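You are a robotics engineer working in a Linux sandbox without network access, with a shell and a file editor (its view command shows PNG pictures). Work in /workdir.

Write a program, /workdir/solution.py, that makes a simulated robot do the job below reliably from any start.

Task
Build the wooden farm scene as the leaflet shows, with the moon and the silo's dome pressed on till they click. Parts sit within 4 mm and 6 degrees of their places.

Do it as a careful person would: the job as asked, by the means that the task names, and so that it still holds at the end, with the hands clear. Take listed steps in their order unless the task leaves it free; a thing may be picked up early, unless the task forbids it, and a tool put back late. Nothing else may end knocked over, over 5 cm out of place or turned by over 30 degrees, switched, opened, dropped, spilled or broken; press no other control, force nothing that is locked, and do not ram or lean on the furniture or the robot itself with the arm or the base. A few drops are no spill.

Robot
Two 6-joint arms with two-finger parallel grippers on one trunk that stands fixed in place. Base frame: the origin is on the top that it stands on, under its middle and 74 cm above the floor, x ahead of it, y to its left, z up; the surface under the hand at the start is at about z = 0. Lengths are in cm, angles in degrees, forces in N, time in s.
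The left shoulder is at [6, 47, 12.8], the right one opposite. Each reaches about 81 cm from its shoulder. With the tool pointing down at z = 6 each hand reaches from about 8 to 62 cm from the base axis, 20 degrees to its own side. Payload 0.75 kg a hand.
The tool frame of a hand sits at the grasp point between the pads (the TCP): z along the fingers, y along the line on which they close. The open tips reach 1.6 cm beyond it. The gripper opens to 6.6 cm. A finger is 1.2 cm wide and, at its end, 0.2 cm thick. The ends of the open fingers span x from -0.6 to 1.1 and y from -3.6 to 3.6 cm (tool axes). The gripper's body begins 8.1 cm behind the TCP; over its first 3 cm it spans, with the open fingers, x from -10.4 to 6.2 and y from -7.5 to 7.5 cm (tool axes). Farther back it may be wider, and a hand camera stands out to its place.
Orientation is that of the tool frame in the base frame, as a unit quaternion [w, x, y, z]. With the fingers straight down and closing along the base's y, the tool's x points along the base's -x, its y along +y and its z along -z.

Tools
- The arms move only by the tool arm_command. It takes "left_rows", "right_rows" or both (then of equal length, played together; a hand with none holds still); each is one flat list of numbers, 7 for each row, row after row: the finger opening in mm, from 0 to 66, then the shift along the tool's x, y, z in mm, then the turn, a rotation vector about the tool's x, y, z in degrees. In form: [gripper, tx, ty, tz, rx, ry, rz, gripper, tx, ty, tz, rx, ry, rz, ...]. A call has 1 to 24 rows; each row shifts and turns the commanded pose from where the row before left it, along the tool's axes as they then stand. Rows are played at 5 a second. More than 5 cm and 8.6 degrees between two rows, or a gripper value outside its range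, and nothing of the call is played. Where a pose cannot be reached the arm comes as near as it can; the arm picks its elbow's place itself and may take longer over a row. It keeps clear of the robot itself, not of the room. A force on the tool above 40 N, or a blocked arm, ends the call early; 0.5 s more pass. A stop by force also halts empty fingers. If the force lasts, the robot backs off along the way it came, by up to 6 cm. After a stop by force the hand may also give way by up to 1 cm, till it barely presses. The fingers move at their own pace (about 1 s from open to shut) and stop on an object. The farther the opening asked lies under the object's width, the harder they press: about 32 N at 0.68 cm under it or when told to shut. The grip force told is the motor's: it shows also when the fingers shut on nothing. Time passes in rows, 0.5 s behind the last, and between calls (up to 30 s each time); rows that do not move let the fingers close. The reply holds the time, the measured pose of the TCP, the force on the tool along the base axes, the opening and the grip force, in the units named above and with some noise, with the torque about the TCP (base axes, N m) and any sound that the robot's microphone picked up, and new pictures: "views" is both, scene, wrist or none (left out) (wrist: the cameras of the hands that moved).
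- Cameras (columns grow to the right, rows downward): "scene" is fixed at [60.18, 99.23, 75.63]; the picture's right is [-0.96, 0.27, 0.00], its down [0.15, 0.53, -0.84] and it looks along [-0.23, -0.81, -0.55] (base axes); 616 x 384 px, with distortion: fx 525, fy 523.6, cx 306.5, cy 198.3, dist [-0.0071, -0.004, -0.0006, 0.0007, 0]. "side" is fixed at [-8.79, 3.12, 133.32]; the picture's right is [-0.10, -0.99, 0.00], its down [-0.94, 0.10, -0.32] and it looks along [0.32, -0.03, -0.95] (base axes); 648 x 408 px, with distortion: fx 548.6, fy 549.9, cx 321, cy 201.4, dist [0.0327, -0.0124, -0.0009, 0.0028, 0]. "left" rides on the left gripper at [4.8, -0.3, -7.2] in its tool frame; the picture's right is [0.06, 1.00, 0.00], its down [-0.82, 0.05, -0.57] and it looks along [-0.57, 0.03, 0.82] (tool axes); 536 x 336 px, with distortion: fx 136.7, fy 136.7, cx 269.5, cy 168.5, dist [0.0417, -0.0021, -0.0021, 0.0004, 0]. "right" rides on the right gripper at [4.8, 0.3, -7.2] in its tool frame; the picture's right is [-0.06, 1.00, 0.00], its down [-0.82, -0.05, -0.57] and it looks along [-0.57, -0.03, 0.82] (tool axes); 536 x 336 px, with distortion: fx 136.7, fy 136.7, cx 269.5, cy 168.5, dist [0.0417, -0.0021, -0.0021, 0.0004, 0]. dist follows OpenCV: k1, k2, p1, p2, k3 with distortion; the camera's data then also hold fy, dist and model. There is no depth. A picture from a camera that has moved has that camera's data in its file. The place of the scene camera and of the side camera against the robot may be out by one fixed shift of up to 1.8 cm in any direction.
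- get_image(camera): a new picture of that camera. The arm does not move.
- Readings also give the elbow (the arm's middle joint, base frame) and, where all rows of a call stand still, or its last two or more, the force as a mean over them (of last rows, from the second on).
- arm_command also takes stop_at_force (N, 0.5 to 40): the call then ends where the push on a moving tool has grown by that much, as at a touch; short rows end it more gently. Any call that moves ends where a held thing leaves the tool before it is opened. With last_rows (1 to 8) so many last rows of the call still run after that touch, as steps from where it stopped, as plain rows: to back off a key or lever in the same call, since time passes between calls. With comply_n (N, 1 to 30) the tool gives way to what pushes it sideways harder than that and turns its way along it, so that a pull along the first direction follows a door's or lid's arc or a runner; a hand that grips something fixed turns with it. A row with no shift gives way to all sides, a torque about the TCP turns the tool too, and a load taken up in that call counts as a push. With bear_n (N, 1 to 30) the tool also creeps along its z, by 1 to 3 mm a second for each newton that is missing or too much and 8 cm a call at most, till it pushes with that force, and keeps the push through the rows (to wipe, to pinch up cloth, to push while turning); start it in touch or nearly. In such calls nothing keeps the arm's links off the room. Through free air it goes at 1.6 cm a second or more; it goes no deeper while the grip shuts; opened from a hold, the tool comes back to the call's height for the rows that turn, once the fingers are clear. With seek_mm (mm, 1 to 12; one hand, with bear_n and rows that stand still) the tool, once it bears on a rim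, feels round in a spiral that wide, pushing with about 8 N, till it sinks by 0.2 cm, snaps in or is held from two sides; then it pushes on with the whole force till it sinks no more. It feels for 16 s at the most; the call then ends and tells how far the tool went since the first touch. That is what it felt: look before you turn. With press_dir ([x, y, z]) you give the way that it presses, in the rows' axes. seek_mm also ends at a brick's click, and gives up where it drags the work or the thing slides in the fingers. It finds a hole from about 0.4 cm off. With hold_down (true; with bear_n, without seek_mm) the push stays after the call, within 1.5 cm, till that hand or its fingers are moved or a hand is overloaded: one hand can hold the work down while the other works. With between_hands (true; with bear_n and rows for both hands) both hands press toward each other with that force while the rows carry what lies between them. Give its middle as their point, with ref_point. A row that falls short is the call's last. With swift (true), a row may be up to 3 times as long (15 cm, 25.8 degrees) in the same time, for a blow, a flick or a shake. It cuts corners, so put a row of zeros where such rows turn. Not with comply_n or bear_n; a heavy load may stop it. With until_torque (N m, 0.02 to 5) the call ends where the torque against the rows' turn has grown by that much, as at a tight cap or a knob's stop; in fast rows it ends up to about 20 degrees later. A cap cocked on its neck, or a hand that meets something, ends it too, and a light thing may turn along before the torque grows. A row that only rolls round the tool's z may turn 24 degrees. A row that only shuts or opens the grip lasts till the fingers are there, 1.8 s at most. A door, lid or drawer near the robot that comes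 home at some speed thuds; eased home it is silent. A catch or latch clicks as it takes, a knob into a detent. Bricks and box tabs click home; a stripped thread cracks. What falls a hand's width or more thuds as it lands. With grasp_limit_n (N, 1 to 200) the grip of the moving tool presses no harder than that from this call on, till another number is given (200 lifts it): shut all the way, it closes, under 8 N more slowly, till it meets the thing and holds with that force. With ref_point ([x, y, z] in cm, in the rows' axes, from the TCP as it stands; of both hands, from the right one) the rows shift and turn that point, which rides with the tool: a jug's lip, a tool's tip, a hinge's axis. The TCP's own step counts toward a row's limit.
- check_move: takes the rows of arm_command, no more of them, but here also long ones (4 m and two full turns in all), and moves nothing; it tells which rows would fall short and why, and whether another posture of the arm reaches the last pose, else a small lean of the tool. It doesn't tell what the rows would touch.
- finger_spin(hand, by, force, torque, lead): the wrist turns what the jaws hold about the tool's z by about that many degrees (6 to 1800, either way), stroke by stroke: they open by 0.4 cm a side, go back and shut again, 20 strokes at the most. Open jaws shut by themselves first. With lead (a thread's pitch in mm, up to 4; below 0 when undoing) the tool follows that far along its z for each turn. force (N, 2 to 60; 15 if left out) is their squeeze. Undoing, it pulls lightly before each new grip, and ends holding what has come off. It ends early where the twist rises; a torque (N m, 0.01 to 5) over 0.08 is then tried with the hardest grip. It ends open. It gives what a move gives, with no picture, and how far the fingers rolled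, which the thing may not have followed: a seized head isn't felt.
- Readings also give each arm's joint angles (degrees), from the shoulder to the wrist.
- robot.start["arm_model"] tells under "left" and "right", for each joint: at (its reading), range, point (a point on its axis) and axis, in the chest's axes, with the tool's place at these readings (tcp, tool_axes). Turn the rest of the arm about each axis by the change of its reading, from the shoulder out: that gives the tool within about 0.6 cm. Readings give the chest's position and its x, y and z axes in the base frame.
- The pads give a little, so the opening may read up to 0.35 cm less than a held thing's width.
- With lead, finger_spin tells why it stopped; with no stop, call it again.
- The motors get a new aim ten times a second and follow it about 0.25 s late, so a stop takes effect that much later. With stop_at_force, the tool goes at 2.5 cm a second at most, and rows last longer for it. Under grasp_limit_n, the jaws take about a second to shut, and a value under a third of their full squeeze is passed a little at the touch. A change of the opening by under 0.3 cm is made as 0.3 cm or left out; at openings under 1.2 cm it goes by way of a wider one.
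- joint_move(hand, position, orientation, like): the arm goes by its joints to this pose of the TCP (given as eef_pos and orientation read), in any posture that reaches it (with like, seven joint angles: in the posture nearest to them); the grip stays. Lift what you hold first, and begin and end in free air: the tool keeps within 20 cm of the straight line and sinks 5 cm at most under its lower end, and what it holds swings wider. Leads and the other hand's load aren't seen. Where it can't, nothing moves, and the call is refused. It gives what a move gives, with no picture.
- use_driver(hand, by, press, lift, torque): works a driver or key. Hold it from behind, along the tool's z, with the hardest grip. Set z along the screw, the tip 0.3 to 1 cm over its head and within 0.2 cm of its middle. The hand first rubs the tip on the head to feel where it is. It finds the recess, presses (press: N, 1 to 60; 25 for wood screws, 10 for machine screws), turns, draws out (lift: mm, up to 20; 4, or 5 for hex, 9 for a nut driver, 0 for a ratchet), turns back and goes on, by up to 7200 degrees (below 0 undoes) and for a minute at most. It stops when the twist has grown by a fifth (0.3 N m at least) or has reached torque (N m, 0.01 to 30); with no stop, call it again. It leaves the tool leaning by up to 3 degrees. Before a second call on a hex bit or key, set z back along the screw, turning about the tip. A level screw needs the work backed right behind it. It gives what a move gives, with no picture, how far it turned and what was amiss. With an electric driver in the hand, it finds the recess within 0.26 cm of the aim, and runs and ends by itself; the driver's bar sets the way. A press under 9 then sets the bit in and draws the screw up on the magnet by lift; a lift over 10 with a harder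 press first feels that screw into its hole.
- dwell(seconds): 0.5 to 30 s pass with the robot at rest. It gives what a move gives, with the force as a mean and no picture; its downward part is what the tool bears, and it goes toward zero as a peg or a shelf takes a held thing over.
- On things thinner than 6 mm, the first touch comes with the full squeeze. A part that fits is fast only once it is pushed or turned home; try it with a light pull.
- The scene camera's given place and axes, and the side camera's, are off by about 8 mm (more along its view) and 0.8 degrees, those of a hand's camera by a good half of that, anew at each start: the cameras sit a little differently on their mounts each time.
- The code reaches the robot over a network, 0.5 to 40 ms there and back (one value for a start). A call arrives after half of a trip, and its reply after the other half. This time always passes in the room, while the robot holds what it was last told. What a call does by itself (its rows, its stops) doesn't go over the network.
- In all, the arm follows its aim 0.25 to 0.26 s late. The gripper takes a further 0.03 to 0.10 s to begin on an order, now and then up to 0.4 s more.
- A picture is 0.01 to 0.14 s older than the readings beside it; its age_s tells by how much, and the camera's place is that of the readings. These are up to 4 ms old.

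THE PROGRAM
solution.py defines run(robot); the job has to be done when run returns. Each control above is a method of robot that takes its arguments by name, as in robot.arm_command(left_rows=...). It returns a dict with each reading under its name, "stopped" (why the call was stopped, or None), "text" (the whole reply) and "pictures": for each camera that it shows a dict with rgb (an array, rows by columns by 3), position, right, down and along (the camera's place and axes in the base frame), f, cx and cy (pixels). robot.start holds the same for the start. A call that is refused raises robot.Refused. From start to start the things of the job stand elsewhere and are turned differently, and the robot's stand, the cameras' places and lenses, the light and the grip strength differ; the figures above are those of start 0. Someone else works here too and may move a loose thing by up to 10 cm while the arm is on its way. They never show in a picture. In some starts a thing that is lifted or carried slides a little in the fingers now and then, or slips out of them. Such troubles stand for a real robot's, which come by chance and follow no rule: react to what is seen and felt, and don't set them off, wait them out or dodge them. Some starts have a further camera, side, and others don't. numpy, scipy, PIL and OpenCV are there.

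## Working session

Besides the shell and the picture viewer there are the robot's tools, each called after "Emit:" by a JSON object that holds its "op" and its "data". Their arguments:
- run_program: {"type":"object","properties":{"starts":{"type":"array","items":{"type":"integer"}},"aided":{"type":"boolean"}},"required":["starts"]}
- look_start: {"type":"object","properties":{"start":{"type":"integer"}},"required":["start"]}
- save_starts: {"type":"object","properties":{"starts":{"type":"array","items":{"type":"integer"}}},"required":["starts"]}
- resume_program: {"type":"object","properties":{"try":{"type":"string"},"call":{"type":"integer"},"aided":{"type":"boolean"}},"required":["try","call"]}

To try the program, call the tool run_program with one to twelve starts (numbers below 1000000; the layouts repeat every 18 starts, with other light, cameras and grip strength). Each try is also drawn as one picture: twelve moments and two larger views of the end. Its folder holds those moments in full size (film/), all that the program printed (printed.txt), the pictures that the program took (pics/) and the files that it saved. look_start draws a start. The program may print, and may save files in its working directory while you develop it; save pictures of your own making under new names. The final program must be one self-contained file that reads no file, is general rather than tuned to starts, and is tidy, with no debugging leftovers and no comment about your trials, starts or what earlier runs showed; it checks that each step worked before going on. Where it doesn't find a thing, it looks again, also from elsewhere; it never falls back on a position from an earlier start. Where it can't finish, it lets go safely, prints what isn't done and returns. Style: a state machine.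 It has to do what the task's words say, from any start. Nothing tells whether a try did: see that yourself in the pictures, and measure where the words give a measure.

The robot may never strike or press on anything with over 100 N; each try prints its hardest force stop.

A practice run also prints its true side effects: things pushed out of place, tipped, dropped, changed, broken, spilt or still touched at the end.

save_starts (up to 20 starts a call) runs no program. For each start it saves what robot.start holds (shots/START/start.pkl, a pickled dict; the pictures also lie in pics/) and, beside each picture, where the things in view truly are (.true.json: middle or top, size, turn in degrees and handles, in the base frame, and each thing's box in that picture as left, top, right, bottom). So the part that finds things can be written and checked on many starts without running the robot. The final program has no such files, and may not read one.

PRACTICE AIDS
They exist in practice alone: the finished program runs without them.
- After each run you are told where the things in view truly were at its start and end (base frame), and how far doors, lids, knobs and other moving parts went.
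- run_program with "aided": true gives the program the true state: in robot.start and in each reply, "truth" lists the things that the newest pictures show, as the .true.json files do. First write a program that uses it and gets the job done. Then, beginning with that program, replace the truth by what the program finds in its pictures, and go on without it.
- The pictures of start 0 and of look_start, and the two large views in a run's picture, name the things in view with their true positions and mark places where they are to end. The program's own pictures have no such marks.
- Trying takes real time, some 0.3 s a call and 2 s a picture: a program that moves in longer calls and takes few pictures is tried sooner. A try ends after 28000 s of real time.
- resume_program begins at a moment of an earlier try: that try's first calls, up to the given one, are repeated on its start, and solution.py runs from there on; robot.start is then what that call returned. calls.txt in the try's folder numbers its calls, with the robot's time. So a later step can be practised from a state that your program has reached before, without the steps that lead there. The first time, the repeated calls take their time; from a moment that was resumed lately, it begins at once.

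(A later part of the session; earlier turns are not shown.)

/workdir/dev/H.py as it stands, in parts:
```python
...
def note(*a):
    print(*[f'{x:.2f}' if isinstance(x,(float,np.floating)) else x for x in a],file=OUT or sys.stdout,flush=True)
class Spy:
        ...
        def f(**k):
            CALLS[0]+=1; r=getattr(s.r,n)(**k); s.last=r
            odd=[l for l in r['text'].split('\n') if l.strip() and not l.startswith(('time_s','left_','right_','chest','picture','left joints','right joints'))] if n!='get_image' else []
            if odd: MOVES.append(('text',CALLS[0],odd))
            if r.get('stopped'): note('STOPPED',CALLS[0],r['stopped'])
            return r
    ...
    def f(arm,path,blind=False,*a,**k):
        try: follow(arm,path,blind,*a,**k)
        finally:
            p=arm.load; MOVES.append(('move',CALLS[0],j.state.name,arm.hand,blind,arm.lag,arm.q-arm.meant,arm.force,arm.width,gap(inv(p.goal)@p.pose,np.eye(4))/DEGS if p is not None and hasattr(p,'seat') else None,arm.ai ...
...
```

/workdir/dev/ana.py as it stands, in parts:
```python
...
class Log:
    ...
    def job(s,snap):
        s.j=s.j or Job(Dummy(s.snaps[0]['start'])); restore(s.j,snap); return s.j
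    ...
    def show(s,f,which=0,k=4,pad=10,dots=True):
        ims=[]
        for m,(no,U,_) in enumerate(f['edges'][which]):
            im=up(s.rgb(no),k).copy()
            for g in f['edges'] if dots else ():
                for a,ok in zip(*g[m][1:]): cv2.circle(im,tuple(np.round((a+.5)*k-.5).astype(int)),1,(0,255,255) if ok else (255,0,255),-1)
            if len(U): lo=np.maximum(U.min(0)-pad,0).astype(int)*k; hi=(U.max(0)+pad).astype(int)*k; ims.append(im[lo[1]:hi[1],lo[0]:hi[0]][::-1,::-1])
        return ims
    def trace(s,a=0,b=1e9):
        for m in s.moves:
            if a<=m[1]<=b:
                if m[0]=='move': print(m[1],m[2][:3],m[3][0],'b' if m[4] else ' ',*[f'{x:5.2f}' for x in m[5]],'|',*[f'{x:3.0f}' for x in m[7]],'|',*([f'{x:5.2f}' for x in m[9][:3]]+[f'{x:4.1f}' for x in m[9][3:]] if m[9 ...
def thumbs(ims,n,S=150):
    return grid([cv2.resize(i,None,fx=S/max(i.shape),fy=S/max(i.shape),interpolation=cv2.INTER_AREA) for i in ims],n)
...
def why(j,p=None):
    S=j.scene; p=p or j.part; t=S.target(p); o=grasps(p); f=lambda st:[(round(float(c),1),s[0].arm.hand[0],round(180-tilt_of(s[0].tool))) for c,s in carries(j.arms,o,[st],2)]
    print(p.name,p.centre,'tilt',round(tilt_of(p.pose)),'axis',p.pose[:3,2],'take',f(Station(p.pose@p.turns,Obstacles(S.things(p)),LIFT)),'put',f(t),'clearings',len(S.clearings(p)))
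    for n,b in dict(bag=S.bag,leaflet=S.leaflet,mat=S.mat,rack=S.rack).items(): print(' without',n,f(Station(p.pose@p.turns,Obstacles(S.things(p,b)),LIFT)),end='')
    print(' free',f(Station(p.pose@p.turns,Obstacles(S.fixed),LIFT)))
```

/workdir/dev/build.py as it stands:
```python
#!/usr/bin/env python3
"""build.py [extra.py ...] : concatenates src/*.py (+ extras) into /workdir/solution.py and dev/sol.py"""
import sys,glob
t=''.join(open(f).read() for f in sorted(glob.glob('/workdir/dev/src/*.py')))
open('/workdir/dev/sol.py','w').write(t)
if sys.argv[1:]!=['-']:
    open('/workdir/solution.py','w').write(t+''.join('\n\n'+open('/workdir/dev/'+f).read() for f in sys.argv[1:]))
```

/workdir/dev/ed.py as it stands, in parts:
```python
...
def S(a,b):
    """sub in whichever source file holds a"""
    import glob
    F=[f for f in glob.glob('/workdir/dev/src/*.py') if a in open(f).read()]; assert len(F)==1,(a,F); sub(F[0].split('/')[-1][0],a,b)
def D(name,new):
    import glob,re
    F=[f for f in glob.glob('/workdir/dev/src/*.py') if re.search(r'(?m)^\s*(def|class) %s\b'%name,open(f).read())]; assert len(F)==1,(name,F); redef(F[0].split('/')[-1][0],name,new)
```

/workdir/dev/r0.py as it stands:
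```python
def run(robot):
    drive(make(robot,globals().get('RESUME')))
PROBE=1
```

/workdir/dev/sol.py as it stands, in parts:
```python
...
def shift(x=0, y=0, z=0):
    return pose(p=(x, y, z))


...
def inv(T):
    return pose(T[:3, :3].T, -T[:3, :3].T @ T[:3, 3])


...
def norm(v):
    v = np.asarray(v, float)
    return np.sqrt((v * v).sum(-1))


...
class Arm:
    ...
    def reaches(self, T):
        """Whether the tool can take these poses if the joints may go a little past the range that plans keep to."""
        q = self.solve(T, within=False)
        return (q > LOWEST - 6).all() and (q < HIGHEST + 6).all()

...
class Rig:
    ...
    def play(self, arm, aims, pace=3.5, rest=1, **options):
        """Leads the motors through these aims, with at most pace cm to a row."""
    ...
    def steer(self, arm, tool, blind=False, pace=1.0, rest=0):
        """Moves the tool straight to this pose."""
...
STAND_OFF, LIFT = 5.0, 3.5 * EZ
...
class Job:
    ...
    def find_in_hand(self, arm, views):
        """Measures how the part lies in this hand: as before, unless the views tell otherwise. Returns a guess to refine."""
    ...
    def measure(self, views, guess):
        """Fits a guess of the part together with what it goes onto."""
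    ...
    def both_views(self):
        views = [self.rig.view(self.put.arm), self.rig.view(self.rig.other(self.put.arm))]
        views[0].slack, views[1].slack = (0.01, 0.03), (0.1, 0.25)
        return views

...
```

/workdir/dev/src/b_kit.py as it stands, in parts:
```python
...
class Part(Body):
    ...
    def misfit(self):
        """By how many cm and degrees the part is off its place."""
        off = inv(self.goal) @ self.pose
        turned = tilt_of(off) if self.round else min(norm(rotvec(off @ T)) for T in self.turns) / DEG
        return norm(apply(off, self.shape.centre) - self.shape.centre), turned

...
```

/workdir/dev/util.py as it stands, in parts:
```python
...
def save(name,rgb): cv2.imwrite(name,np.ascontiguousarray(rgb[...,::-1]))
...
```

Emit:
{"op": "run_program", "data": {"starts": [57,61,63,64,65,66,67,68,69,70,71], "aided": true}}

```text
start 57: the program ran to its end; ended at 1811 s after 1407 calls; force stops 0; side effects: none; picture: runs/034_start57/film.png
truly, at the start (base frame, cm): farm plinth middle [35.0, 3.0, 2.5], turned -90.0 degrees; night sky panel middle [51.6, 30.0, 8.4], turned -90.0 degrees; wide hill middle [44.5, 30.0, 5.3], turned -90.0 degrees; dark green hill middle [38.0, 36.5, 3.7], turned -90.0 degrees; ploughed hill middle [38.0, 23.5, 3.4], turned -90.0 degrees; picket fence middle [31.5, 36.0, 2.6], turned -90.0 degrees; picket fence middle [31.5, 25.0, 2.6], turned -90.0 degrees; wooden cow middle [25.0, 30.4, 3.0], turned -90.0 degrees; tall fir middle [50.5, -13.1, 5.0], turned 31.0 degrees; short fir middle [54.3, -36.2, 4.0], turned 101.0 degrees; short fir middle [46.6, -34.1, 4.0], turned 43.0 degrees; autumn tree middle [34.7, -31.0, 3.3], turned -156.0 degrees; wooden barn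 middle [41.1, -13.7, 2.8], turned 12.0 degrees; barn roof middle [31.6, -13.5, 2.1], turned -15.0 degrees; wooden house middle [53.6, -22.7, 3.0], turned 105.0 degrees; house roof middle [32.3, -36.8, 2.1], turned 81.0 degrees
truly, at the end (base frame, cm): farm plinth middle [35.0, 3.0, 2.5], turned -90.0 degrees; night sky panel middle [42.5, 3.0, 9.7], turned -90.0 degrees; wide hill middle [40.3, 3.0, 6.6], turned -90.0 degrees; dark green hill middle [38.2, 8.5, 5.0], turned -90.0 degrees; ploughed hill middle [38.2, -2.5, 4.7], turned -90.0 degrees; picket fence middle [27.4, 10.5, 3.9], turned -90.0 degrees; picket fence middle [27.4, -4.5, 3.9], turned -90.0 degrees; wooden cow middle [27.8, 3.4, 4.3], turned -90.0 degrees; tall fir middle [35.7, -7.0, 6.3], turned 36.0 degrees; short fir middle [30.4, 13.0, 5.3], turned -168.0 degrees; short fir middle [30.4, -7.0, 5.3], turned 96.0 degrees; autumn tree middle [31.4, 1.8, 4.5], turned 87.0 degrees; wooden barn middle [34.2, 9.2, 5.4], turned -90.0 degrees; barn roof middle [34.2, 9.2, 8.3], turned -91.0 degrees; wooden house middle [33.6, -2.2, 5.6], turned -90.0 degrees; house roof middle [33.6, -2.2, 8.7], turned 90.0 degrees

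start 61: the program ran to its end; ended at 2010 s after 1524 calls; force stops 0; side effects: none; picture: runs/034_start61/film.png
truly, at the start (base frame, cm): farm plinth middle [29.0, 2.7, 2.5], turned 1.0 degrees; night sky panel middle [46.6, 25.0, 8.4], turned -90.0 degrees; wide hill middle [39.5, 25.0, 5.3], turned -90.0 degrees; dark green hill middle [33.0, 31.5, 3.7], turned -90.0 degrees; ploughed hill middle [33.0, 18.5, 3.4], turned -90.0 degrees; picket fence middle [26.5, 31.0, 2.6], turned -90.0 degrees; picket fence middle [26.5, 20.0, 2.6], turned -90.0 degrees; wooden cow middle [20.0, 25.4, 3.0], turned -90.0 degrees; tall fir middle [49.4, -0.1, 5.0], turned 60.0 degrees; short fir middle [40.7, -32.8, 4.0], turned -81.0 degrees; short fir middle [49.5, -28.4, 4.0], turned 49.0 degrees; autumn tree middle [46.0, -38.8, 3.3], turned -19.0 degrees; wooden barn middle [47.8, -7.2, 2.8], turned 16.0 degrees; barn roof middle [9.6, -27.7, 1.5], turned 99.0 degrees; wooden house middle [32.5, -41.4, 3.0], turned -146.0 degrees; house roof middle [24.9, -28.0, 2.1], turned 2.0 degrees
truly, at the end (base frame, cm): farm plinth middle [31.2, -2.1, 2.5], turned -89.0 degrees; night sky panel middle [38.6, -1.9, 9.7], turned -89.0 degrees; wide hill middle [36.5, -1.9, 6.6], turned -89.0 degrees; dark green hill middle [34.3, 3.5, 5.0], turned -89.0 degrees; ploughed hill middle [34.5, -7.5, 4.7], turned -88.0 degrees; picket fence middle [23.5, 5.3, 3.9], turned -89.0 degrees; picket fence middle [23.8, -9.7, 3.9], turned -89.0 degrees; wooden cow middle [24.0, -1.8, 4.3], turned -89.0 degrees; tall fir middle [32.0, -12.0, 6.3], turned 7.0 degrees; short fir middle [26.4, 7.9, 5.3], turned 175.0 degrees; short fir middle [26.8, -12.1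, 5.3], turned 48.0 degrees; autumn tree middle [27.6, -3.3, 4.5], turned -98.0 degrees; wooden barn middle [30.3, 4.1, 5.4], turned -89.0 degrees; barn roof middle [30.3, 4.1, 8.3], turned -89.0 degrees; wooden house middle [29.9, -7.3, 5.6], turned -89.0 degrees; house roof middle [29.9, -7.2, 8.7], turned 91.0 degrees

start 63: the program ran to its end; ended at 1816 s after 1340 calls; force stops 0; side effects: none; picture: runs/034_start63/film.png
truly, at the start (base frame, cm): farm plinth middle [40.9, -3.5, 2.5], turned -175.0 degrees; night sky panel middle [51.6, 25.0, 8.4], turned -90.0 degrees; wide hill middle [44.5, 25.0, 5.3], turned -90.0 degrees; dark green hill middle [38.0, 31.5, 3.7], turned -90.0 degrees; ploughed hill middle [38.0, 18.5, 3.4], turned -90.0 degrees; picket fence middle [31.5, 31.0, 2.6], turned -90.0 degrees; picket fence middle [31.5, 20.0, 2.6], turned -90.0 degrees; wooden cow middle [25.0, 25.4, 3.0], turned -90.0 degrees; tall fir middle [47.9, -19.8, 5.0], turned 77.0 degrees; short fir middle [51.3, -40.9, 4.0], turned -124.0 degrees; short fir middle [53.5, -30.8, 4.0], turned 140.0 degrees; autumn tree middle [40.5, -39.0, 3.3], turned 57.0 degrees; wooden barn middle [41.5, -22.0, 2.8], turned -90.0 degrees; barn roof middle [33.0, -22.0, 2.1], turned -90.0 degrees; wooden house middle [34.8, -27.9, 3.0], turned 4.0 degrees; house roof middle [19.7, -27.9, 1.8], turned 82.0 degrees
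truly, at the end (base frame, cm): farm plinth middle [33.6, -1.1, 2.5], turned -95.0 degrees; night sky panel middle [41.0, -1.8, 9.7], turned -95.0 degrees; wide hill middle [38.9, -1.6, 6.6], turned -96.0 degrees; dark green hill middle [37.3, 4.1, 5.0], turned -95.0 degrees; ploughed hill middle [36.3, -6.9, 4.7], turned -95.0 degrees; picket fence middle [26.8, 7.1, 3.9], turned -96.0 degrees; picket fence middle [25.4, -7.8, 3.9], turned -95.0 degrees; wooden cow middle [26.5, 0.0, 4.3], turned -95.0 degrees; tall fir middle [33.2, -11.1, 6.3], turned 15.0 degrees; short fir middle [30.0, 9.3, 5.3], turned -42.0 degrees; short fir middle [28.1, -10.6, 5.3], turned -179.0 degrees; autumn tree middle [29.9, -2.0, 4.5], turned -53.0 degrees; wooden barn middle [33.4, 5.2, 5.4], turned -96.0 degrees; barn roof middle [33.5, 5.2, 8.3], turned -96.0 degrees; wooden house middle [31.8, -6.1, 5.6], turned -96.0 degrees; house roof middle [31.7, -6.1, 8.7], turned 84.0 degrees

start 64: the program ran to its end; ended at 2019 s after 1472 calls; force stops 0; side effects: none; picture: runs/034_start64/film.png
truly, at the start (base frame, cm): farm plinth middle [35.0, 3.0, 2.5], turned -90.0 degrees; night sky panel middle [51.6, 30.0, 8.4], turned -90.0 degrees; wide hill middle [44.5, 30.0, 5.3], turned -90.0 degrees; dark green hill middle [38.0, 36.5, 3.7], turned -90.0 degrees; ploughed hill middle [38.0, 23.5, 3.4], turned -90.0 degrees; picket fence middle [31.5, 36.0, 2.6], turned -90.0 degrees; picket fence middle [31.5, 25.0, 2.6], turned -90.0 degrees; wooden cow middle [25.0, 30.4, 3.0], turned -90.0 degrees; tall fir middle [50.0, -5.0, 5.0], turned 71.0 degrees; short fir middle [40.5, -33.4, 4.0], turned 156.0 degrees; short fir middle [62.7, -31.4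, 1.2], turned 67.0 degrees; autumn tree middle [48.8, -34.1, 3.3], turned 120.0 degrees; wooden barn middle [52.5, 13.0, 2.8], turned 161.0 degrees; barn roof middle [33.0, -17.0, 2.1], turned -90.0 degrees; wooden house middle [34.0, -34.7, 3.0], turned 53.0 degrees; house roof middle [19.2, -22.8, 1.7], turned 90.0 degrees
truly, at the end (base frame, cm): farm plinth middle [35.0, 3.0, 2.5], turned -90.0 degrees; night sky panel middle [42.4, 3.0, 9.7], turned -90.0 degrees; wide hill middle [40.3, 3.0, 6.6], turned -90.0 degrees; dark green hill middle [38.2, 8.5, 5.0], turned -90.0 degrees; ploughed hill middle [38.2, -2.5, 4.7], turned -90.0 degrees; picket fence middle [27.4, 10.5, 3.9], turned -90.0 degrees; picket fence middle [27.4, -4.4, 3.9], turned -90.0 degrees; wooden cow middle [27.8, 3.4, 4.3], turned -90.0 degrees; tall fir middle [35.6, -6.9, 6.3], turned 4.0 degrees; short fir middle [30.4, 13.0, 5.3], turned -138.0 degrees; short fir middle [30.4, -6.9, 5.3], turned 149.0 degrees; autumn tree middle [31.4, 1.8, 4.5], turned 107.0 degrees; wooden barn middle [34.3, 9.3, 5.4], turned -90.0 degrees; barn roof middle [34.3, 9.3, 8.3], turned -91.0 degrees; wooden house middle [33.6, -2.2, 5.6], turned -90.0 degrees; house roof middle [33.7, -2.2, 8.7], turned 89.0 degrees

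start 65: the program ran to its end; ended at 1892 s after 1441 calls; force stops 0; side effects: none; picture: runs/034_start65/film.png
truly, at the start (base frame, cm): farm plinth middle [35.0, 3.0, 2.5], turned -90.0 degrees; night sky panel middle [51.6, 30.0, 8.4], turned -90.0 degrees; wide hill middle [44.5, 30.0, 5.3], turned -90.0 degrees; dark green hill middle [38.0, 36.5, 3.7], turned -90.0 degrees; ploughed hill middle [38.0, 23.5, 3.4], turned -90.0 degrees; picket fence middle [31.5, 36.0, 2.6], turned -90.0 degrees; picket fence middle [31.5, 25.0, 2.6], turned -90.0 degrees; wooden cow middle [25.0, 30.4, 3.0], turned -90.0 degrees; tall fir middle [51.7, 3.7, 5.0], turned -118.0 degrees; short fir middle [44.7, -22.8, 4.0], turned -164.0 degrees; short fir middle [47.1, -31.6, 4.0], turned -123.0 degrees; autumn tree middle [53.4, -35.3, 3.3], turned -54.0 degrees; wooden barn middle [38.1, -18.6, 2.8], turned -47.0 degrees; barn roof middle [13.0, -25.7, 1.5], turned -66.0 degrees; wooden house middle [40.4, -28.0, 3.0], turned 29.0 degrees; house roof middle [33.0, -25.5, 2.1], turned -90.0 degrees
truly, at the end (base frame, cm): farm plinth middle [35.0, 3.0, 2.5], turned -90.0 degrees; night sky panel middle [42.4, 3.0, 9.7], turned -90.0 degrees; wide hill middle [40.3, 3.0, 6.6], turned -90.0 degrees; dark green hill middle [38.2, 8.6, 5.0], turned -90.0 degrees; ploughed hill middle [38.2, -2.5, 4.7], turned -90.0 degrees; picket fence middle [27.4, 10.5, 3.9], turned -90.0 degrees; picket fence middle [27.4, -4.4, 3.9], turned 90.0 degrees; wooden cow middle [27.8, 3.4, 4.3], turned -90.0 degrees; tall fir middle [35.6, -7.0, 6.3], turned 168.0 degrees; short fir middle [30.4, 13.0, 5.3], turned -121.0 degrees; short fir middle [30.4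, -7.0, 5.3], turned -87.0 degrees; autumn tree middle [31.4, 1.9, 4.5], turned -120.0 degrees; wooden barn middle [34.2, 9.3, 5.4], turned -90.0 degrees; barn roof middle [34.2, 9.3, 8.3], turned 90.0 degrees; wooden house middle [33.6, -2.1, 5.6], turned -90.0 degrees; house roof middle [33.7, -2.2, 8.7], turned -91.0 degrees

start 66: the program ran to its end; ended at 1988 s after 1551 calls; force stops 0; side effects: none; picture: runs/034_start66/film.png
truly, at the start (base frame, cm): farm plinth middle [35.0, -2.0, 2.5], turned -90.0 degrees; night sky panel middle [51.6, 25.0, 8.4], turned -90.0 degrees; wide hill middle [44.5, 25.0, 5.3], turned -90.0 degrees; dark green hill middle [38.0, 31.5, 3.7], turned -90.0 degrees; ploughed hill middle [38.0, 18.5, 3.4], turned -90.0 degrees; picket fence middle [31.5, 31.0, 2.6], turned -90.0 degrees; picket fence middle [31.5, 20.0, 2.6], turned -90.0 degrees; wooden cow middle [25.0, 25.4, 3.0], turned -90.0 degrees; tall fir middle [48.6, 0.7, 5.0], turned 174.0 degrees; short fir middle [55.9, -32.6, 3.4], turned -163.0 degrees; short fir middle [45.8, -29.5, 4.0], turned 87.0 degrees; autumn tree middle [41.8, -24.1, 3.3], turned -9.0 degrees; wooden barn middle [33.8, -22.4, 2.8], turned 162.0 degrees; barn roof middle [32.6, -30.2, 2.1], turned -3.0 degrees; wooden house middle [49.6, -40.8, 3.0], turned 114.0 degrees; house roof middle [18.3, -26.4, 1.8], turned 140.0 degrees
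truly, at the end (base frame, cm): farm plinth middle [35.0, -2.0, 2.5], turned -90.0 degrees; night sky panel middle [42.4, -2.0, 9.7], turned -90.0 degrees; wide hill middle [40.3, -1.9, 6.6], turned -90.0 degrees; dark green hill middle [38.2, 3.5, 5.0], turned -90.0 degrees; ploughed hill middle [38.2, -7.5, 4.7], turned -90.0 degrees; picket fence middle [27.4, 5.5, 3.9], turned -90.0 degrees; picket fence middle [27.4, -9.5, 3.9], turned -90.0 degrees; wooden cow middle [27.8, -1.6, 4.3], turned -90.0 degrees; tall fir middle [35.6, -12.0, 6.3], turned 109.0 degrees; short fir middle [30.4, -12.0, 5.3], turned 157.0 degrees; short fir middle [30.4, 8.0, 5.3], turned -25.0 degrees; autumn tree middle [31.4, -3.2, 4.5], turned -40.0 degrees; wooden barn middle [34.2, 4.2, 5.4], turned -91.0 degrees; barn roof middle [34.3, 4.3, 8.3], turned 89.0 degrees; wooden house middle [33.6, -7.2, 5.6], turned -90.0 degrees; house roof middle [33.6, -7.2, 8.7], turned -90.0 degrees

start 67: the program ran to its end; ended at 1871 s after 1442 calls; force stops 0; side effects: none; picture: runs/034_start67/film.png
truly, at the start (base frame, cm): farm plinth middle [35.0, 3.0, 2.5], turned -90.0 degrees; night sky panel middle [51.6, 30.0, 8.4], turned -90.0 degrees; wide hill middle [44.5, 30.0, 5.3], turned -90.0 degrees; dark green hill middle [38.0, 36.5, 3.7], turned -90.0 degrees; ploughed hill middle [38.0, 23.5, 3.4], turned -90.0 degrees; picket fence middle [31.5, 36.0, 2.6], turned -90.0 degrees; picket fence middle [31.5, 25.0, 2.6], turned -90.0 degrees; wooden cow middle [25.0, 30.4, 3.0], turned -90.0 degrees; tall fir middle [48.3, -15.6, 5.0], turned 35.0 degrees; short fir middle [36.0, -33.0, 4.0], turned -86.0 degrees; short fir middle [48.0, -29.5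, 4.0], turned -5.0 degrees; autumn tree middle [40.9, -36.5, 3.3], turned 167.0 degrees; wooden barn middle [49.4, 9.4, 2.8], turned 143.0 degrees; barn roof middle [29.6, -35.1, 2.1], turned 174.0 degrees; wooden house middle [55.6, -32.6, 2.9], turned 133.0 degrees; house roof middle [32.4, -21.9, 2.1], turned -150.0 degrees
truly, at the end (base frame, cm): farm plinth middle [35.1, 3.2, 2.5], turned -90.0 degrees; night sky panel middle [42.5, 3.2, 9.7], turned -90.0 degrees; wide hill middle [40.4, 3.3, 6.6], turned -89.0 degrees; dark green hill middle [38.3, 8.7, 5.0], turned -90.0 degrees; ploughed hill middle [38.4, -2.3, 4.7], turned -89.0 degrees; picket fence middle [27.5, 10.6, 3.9], turned -90.0 degrees; picket fence middle [27.5, -4.4, 3.9], turned -90.0 degrees; wooden cow middle [27.9, 3.5, 4.3], turned -90.0 degrees; tall fir middle [35.8, -6.8, 6.3], turned 69.0 degrees; short fir middle [30.5, 13.1, 5.3], turned 1.0 degrees; short fir middle [30.6, -6.9, 5.3], turned 36.0 degrees; autumn tree middle [31.5, 1.9, 4.5], turned -150.0 degrees; wooden barn middle [34.3, 9.4, 5.4], turned -90.0 degrees; barn roof middle [34.3, 9.4, 8.3], turned -91.0 degrees; wooden house middle [33.7, -2.0, 5.6], turned -90.0 degrees; house roof middle [33.7, -2.0, 8.7], turned -89.0 degrees

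start 68: the program ran to its end; ended at 1994 s after 1558 calls; force stops 0; side effects: none; picture: runs/034_start68/film.png
truly, at the start (base frame, cm): farm plinth middle [38.2, 2.9, 2.5], turned -5.0 degrees; night sky panel middle [51.6, 30.0, 8.4], turned -90.0 degrees; wide hill middle [44.5, 30.0, 5.3], turned -90.0 degrees; dark green hill middle [38.0, 36.5, 3.7], turned -90.0 degrees; ploughed hill middle [38.0, 23.5, 3.4], turned -90.0 degrees; picket fence middle [31.5, 36.0, 2.6], turned -90.0 degrees; picket fence middle [31.5, 25.0, 2.6], turned -90.0 degrees; wooden cow middle [25.0, 30.4, 3.0], turned -90.0 degrees; tall fir middle [46.7, -16.3, 5.0], turned 118.0 degrees; short fir middle [51.4, -19.4, 4.0], turned -153.0 degrees; short fir middle [50.4, -31.8, 4.0], turned -134.0 degrees; autumn tree middle [52.2, -36.7, 3.3], turned -136.0 degrees; wooden barn middle [41.1, -14.7, 2.8], turned -60.0 degrees; barn roof middle [32.9, -15.6, 2.1], turned -27.0 degrees; wooden house middle [37.5, -33.5, 3.0], turned 162.0 degrees; house roof middle [26.4, -25.9, 2.1], turned -110.0 degrees
truly, at the end (base frame, cm): farm plinth middle [31.8, 1.8, 2.5], turned -89.0 degrees; night sky panel middle [39.2, 1.9, 9.7], turned -89.0 degrees; wide hill middle [37.1, 1.9, 6.6], turned -89.0 degrees; dark green hill middle [34.9, 7.3, 5.0], turned -89.0 degrees; ploughed hill middle [35.1, -3.7, 4.7], turned -89.0 degrees; picket fence middle [24.1, 9.2, 3.9], turned -89.0 degrees; picket fence middle [24.3, -5.8, 3.9], turned -89.0 degrees; wooden cow middle [24.6, 2.0, 4.3], turned -89.0 degrees; tall fir middle [32.5, -8.2, 6.3], turned 87.0 degrees; short fir middle [27.4, -8.2, 5.3], turned -127.0 degrees; short fir middle [27.1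, 11.7, 5.3], turned -66.0 degrees; autumn tree middle [28.2, 0.6, 4.5], turned -74.0 degrees; wooden barn middle [31.0, 8.0, 5.4], turned -89.0 degrees; barn roof middle [31.0, 8.0, 8.3], turned -89.0 degrees; wooden house middle [30.5, -3.4, 5.6], turned -89.0 degrees; house roof middle [30.5, -3.4, 8.7], turned -88.0 degrees

start 69: the program ran to its end; ended at 1948 s after 1473 calls; force stops 0; side effects: none; picture: runs/034_start69/film.png
truly, at the start (base frame, cm): farm plinth middle [38.2, 1.9, 2.5], turned 100.0 degrees; night sky panel middle [51.6, 30.0, 8.4], turned -90.0 degrees; wide hill middle [44.5, 30.0, 5.3], turned -90.0 degrees; dark green hill middle [38.0, 36.5, 3.7], turned -90.0 degrees; ploughed hill middle [38.0, 23.5, 3.4], turned -90.0 degrees; picket fence middle [31.5, 36.0, 2.6], turned -90.0 degrees; picket fence middle [31.5, 25.0, 2.6], turned -90.0 degrees; wooden cow middle [25.0, 30.4, 3.0], turned -90.0 degrees; tall fir middle [53.8, -4.1, 5.0], turned 135.0 degrees; short fir middle [37.5, -23.1, 4.0], turned -179.0 degrees; short fir middle [54.3, -21.4, 4.0], turned 60.0 degrees; autumn tree middle [54.5, -36.2, 3.3], turned -114.0 degrees; wooden barn middle [41.5, -17.0, 2.8], turned -90.0 degrees; barn roof middle [32.5, -35.3, 2.1], turned 68.0 degrees; wooden house middle [44.5, -27.2, 3.0], turned 42.0 degrees; house roof middle [13.2, -19.4, 1.5], turned -90.0 degrees
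truly, at the end (base frame, cm): farm plinth middle [33.3, 2.2, 2.5], turned -95.0 degrees; night sky panel middle [40.7, 1.6, 9.7], turned -95.0 degrees; wide hill middle [38.6, 1.7, 6.6], turned -95.0 degrees; dark green hill middle [36.9, 7.4, 5.0], turned -95.0 degrees; ploughed hill middle [36.0, -3.6, 4.7], turned -95.0 degrees; picket fence middle [26.3, 10.2, 3.9], turned -95.0 degrees; picket fence middle [25.1, -4.7, 3.9], turned 86.0 degrees; wooden cow middle [26.1, 3.1, 4.3], turned -94.0 degrees; tall fir middle [33.0, -7.8, 6.3], turned 88.0 degrees; short fir middle [27.9, -7.4, 5.3], turned -141.0 degrees; short fir middle [29.4, 12.5, 5.3], turned 93.0 degrees; autumn tree middle [29.6, 1.2, 4.5], turned 118.0 degrees; wooden barn middle [32.9, 8.4, 5.4], turned -94.0 degrees; barn roof middle [32.9, 8.4, 8.3], turned 86.0 degrees; wooden house middle [31.5, -2.9, 5.6], turned -95.0 degrees; house roof middle [31.5, -2.9, 8.7], turned -95.0 degrees

start 70: the program ran to its end; ended at 2020 s after 1589 calls; force stops 0; side effects: none; picture: runs/034_start70/film.png
truly, at the start (base frame, cm): farm plinth middle [35.0, 3.0, 2.5], turned -90.0 degrees; night sky panel middle [51.6, 30.0, 8.4], turned -90.0 degrees; wide hill middle [44.5, 30.0, 5.3], turned -90.0 degrees; dark green hill middle [38.0, 36.5, 3.7], turned -90.0 degrees; ploughed hill middle [38.0, 23.5, 3.4], turned -90.0 degrees; picket fence middle [31.5, 36.0, 2.6], turned -90.0 degrees; picket fence middle [31.5, 25.0, 2.6], turned -90.0 degrees; wooden cow middle [25.0, 30.4, 3.0], turned -90.0 degrees; tall fir middle [45.5, -17.8, 5.0], turned 72.0 degrees; short fir middle [35.3, -31.2, 4.0], turned 34.0 degrees; short fir middle [55.8, -28.3, 3.4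], turned -98.0 degrees; autumn tree middle [47.7, -31.8, 3.3], turned -90.0 degrees; wooden barn middle [49.0, 8.7, 2.8], turned 136.0 degrees; barn roof middle [32.6, -22.7, 2.1], turned -112.0 degrees; wooden house middle [46.3, -24.2, 3.0], turned 151.0 degrees; house roof middle [28.2, -31.4, 2.1], turned -137.0 degrees
truly, at the end (base frame, cm): farm plinth middle [35.0, 3.0, 2.5], turned -90.0 degrees; night sky panel middle [42.5, 3.0, 9.7], turned -90.0 degrees; wide hill middle [40.3, 3.0, 6.6], turned -90.0 degrees; dark green hill middle [38.2, 8.5, 5.0], turned -90.0 degrees; ploughed hill middle [38.2, -2.5, 4.7], turned -90.0 degrees; picket fence middle [27.4, 10.5, 3.9], turned -90.0 degrees; picket fence middle [27.4, -4.5, 3.9], turned -90.0 degrees; wooden cow middle [27.8, 3.3, 4.3], turned -90.0 degrees; tall fir middle [35.6, -7.0, 6.3], turned 139.0 degrees; short fir middle [30.4, 13.0, 5.3], turned 117.0 degrees; short fir middle [30.4, -7.0, 5.3], turned -83.0 degrees; autumn tree middle [31.5, 1.8, 4.5], turned -170.0 degrees; wooden barn middle [34.2, 9.2, 5.4], turned -91.0 degrees; barn roof middle [34.2, 9.2, 8.3], turned -91.0 degrees; wooden house middle [33.7, -2.2, 5.6], turned -90.0 degrees; house roof middle [33.7, -2.2, 8.7], turned -90.0 degrees

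start 71: the program ran to its end; ended at 1991 s after 1511 calls; force stops 0; side effects: none; picture: runs/034_start71/film.png
truly, at the start (base frame, cm): farm plinth middle [37.0, 1.8, 2.5], turned 14.0 degrees; night sky panel middle [51.6, 30.0, 8.4], turned -90.0 degrees; wide hill middle [44.5, 30.0, 5.3], turned -90.0 degrees; dark green hill middle [38.0, 36.5, 3.7], turned -90.0 degrees; ploughed hill middle [38.0, 23.5, 3.4], turned -90.0 degrees; picket fence middle [31.5, 36.0, 2.6], turned -90.0 degrees; picket fence middle [31.5, 25.0, 2.6], turned -90.0 degrees; wooden cow middle [25.0, 30.4, 3.0], turned -90.0 degrees; tall fir middle [45.8, -16.5, 5.0], turned 175.0 degrees; short fir middle [35.2, -26.3, 4.0], turned 37.0 degrees; short fir middle [50.5, -21.4, 4.0], turned 8.0 degrees; autumn tree middle [42.7, -31.4, 3.3], turned 3.0 degrees; wooden barn middle [41.5, -17.0, 2.8], turned -90.0 degrees; barn roof middle [33.0, -15.0, 2.1], turned 176.0 degrees; wooden house middle [54.0, -33.1, 3.0], turned -18.0 degrees; house roof middle [32.5, -32.0, 2.1], turned 83.0 degrees
truly, at the end (base frame, cm): farm plinth middle [32.7, 0.9, 2.5], turned -83.0 degrees; night sky panel middle [40.1, 1.8, 9.7], turned -83.0 degrees; wide hill middle [38.0, 1.5, 6.6], turned -83.0 degrees; dark green hill middle [35.2, 6.7, 5.0], turned -83.0 degrees; ploughed hill middle [36.5, -4.2, 4.7], turned -83.0 degrees; picket fence middle [24.3, 7.4, 3.9], turned -83.0 degrees; picket fence middle [26.1, -7.5, 3.9], turned 97.0 degrees; wooden cow middle [25.5, 0.3, 4.3], turned -83.0 degrees; tall fir middle [34.5, -9.0, 6.3], turned -174.0 degrees; short fir middle [27.0, 10.2, 5.3], turned -35.0 degrees; short fir middle [29.3, -9.6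, 5.3], turned 59.0 degrees; autumn tree middle [29.2, -0.8, 4.5], turned -121.0 degrees; wooden barn middle [31.2, 6.9, 5.4], turned -83.0 degrees; barn roof middle [31.2, 6.9, 8.3], turned 97.0 degrees; wooden house middle [31.9, -4.5, 5.6], turned -83.0 degrees; house roof middle [31.9, -4.5, 8.7], turned 97.0 degrees
```

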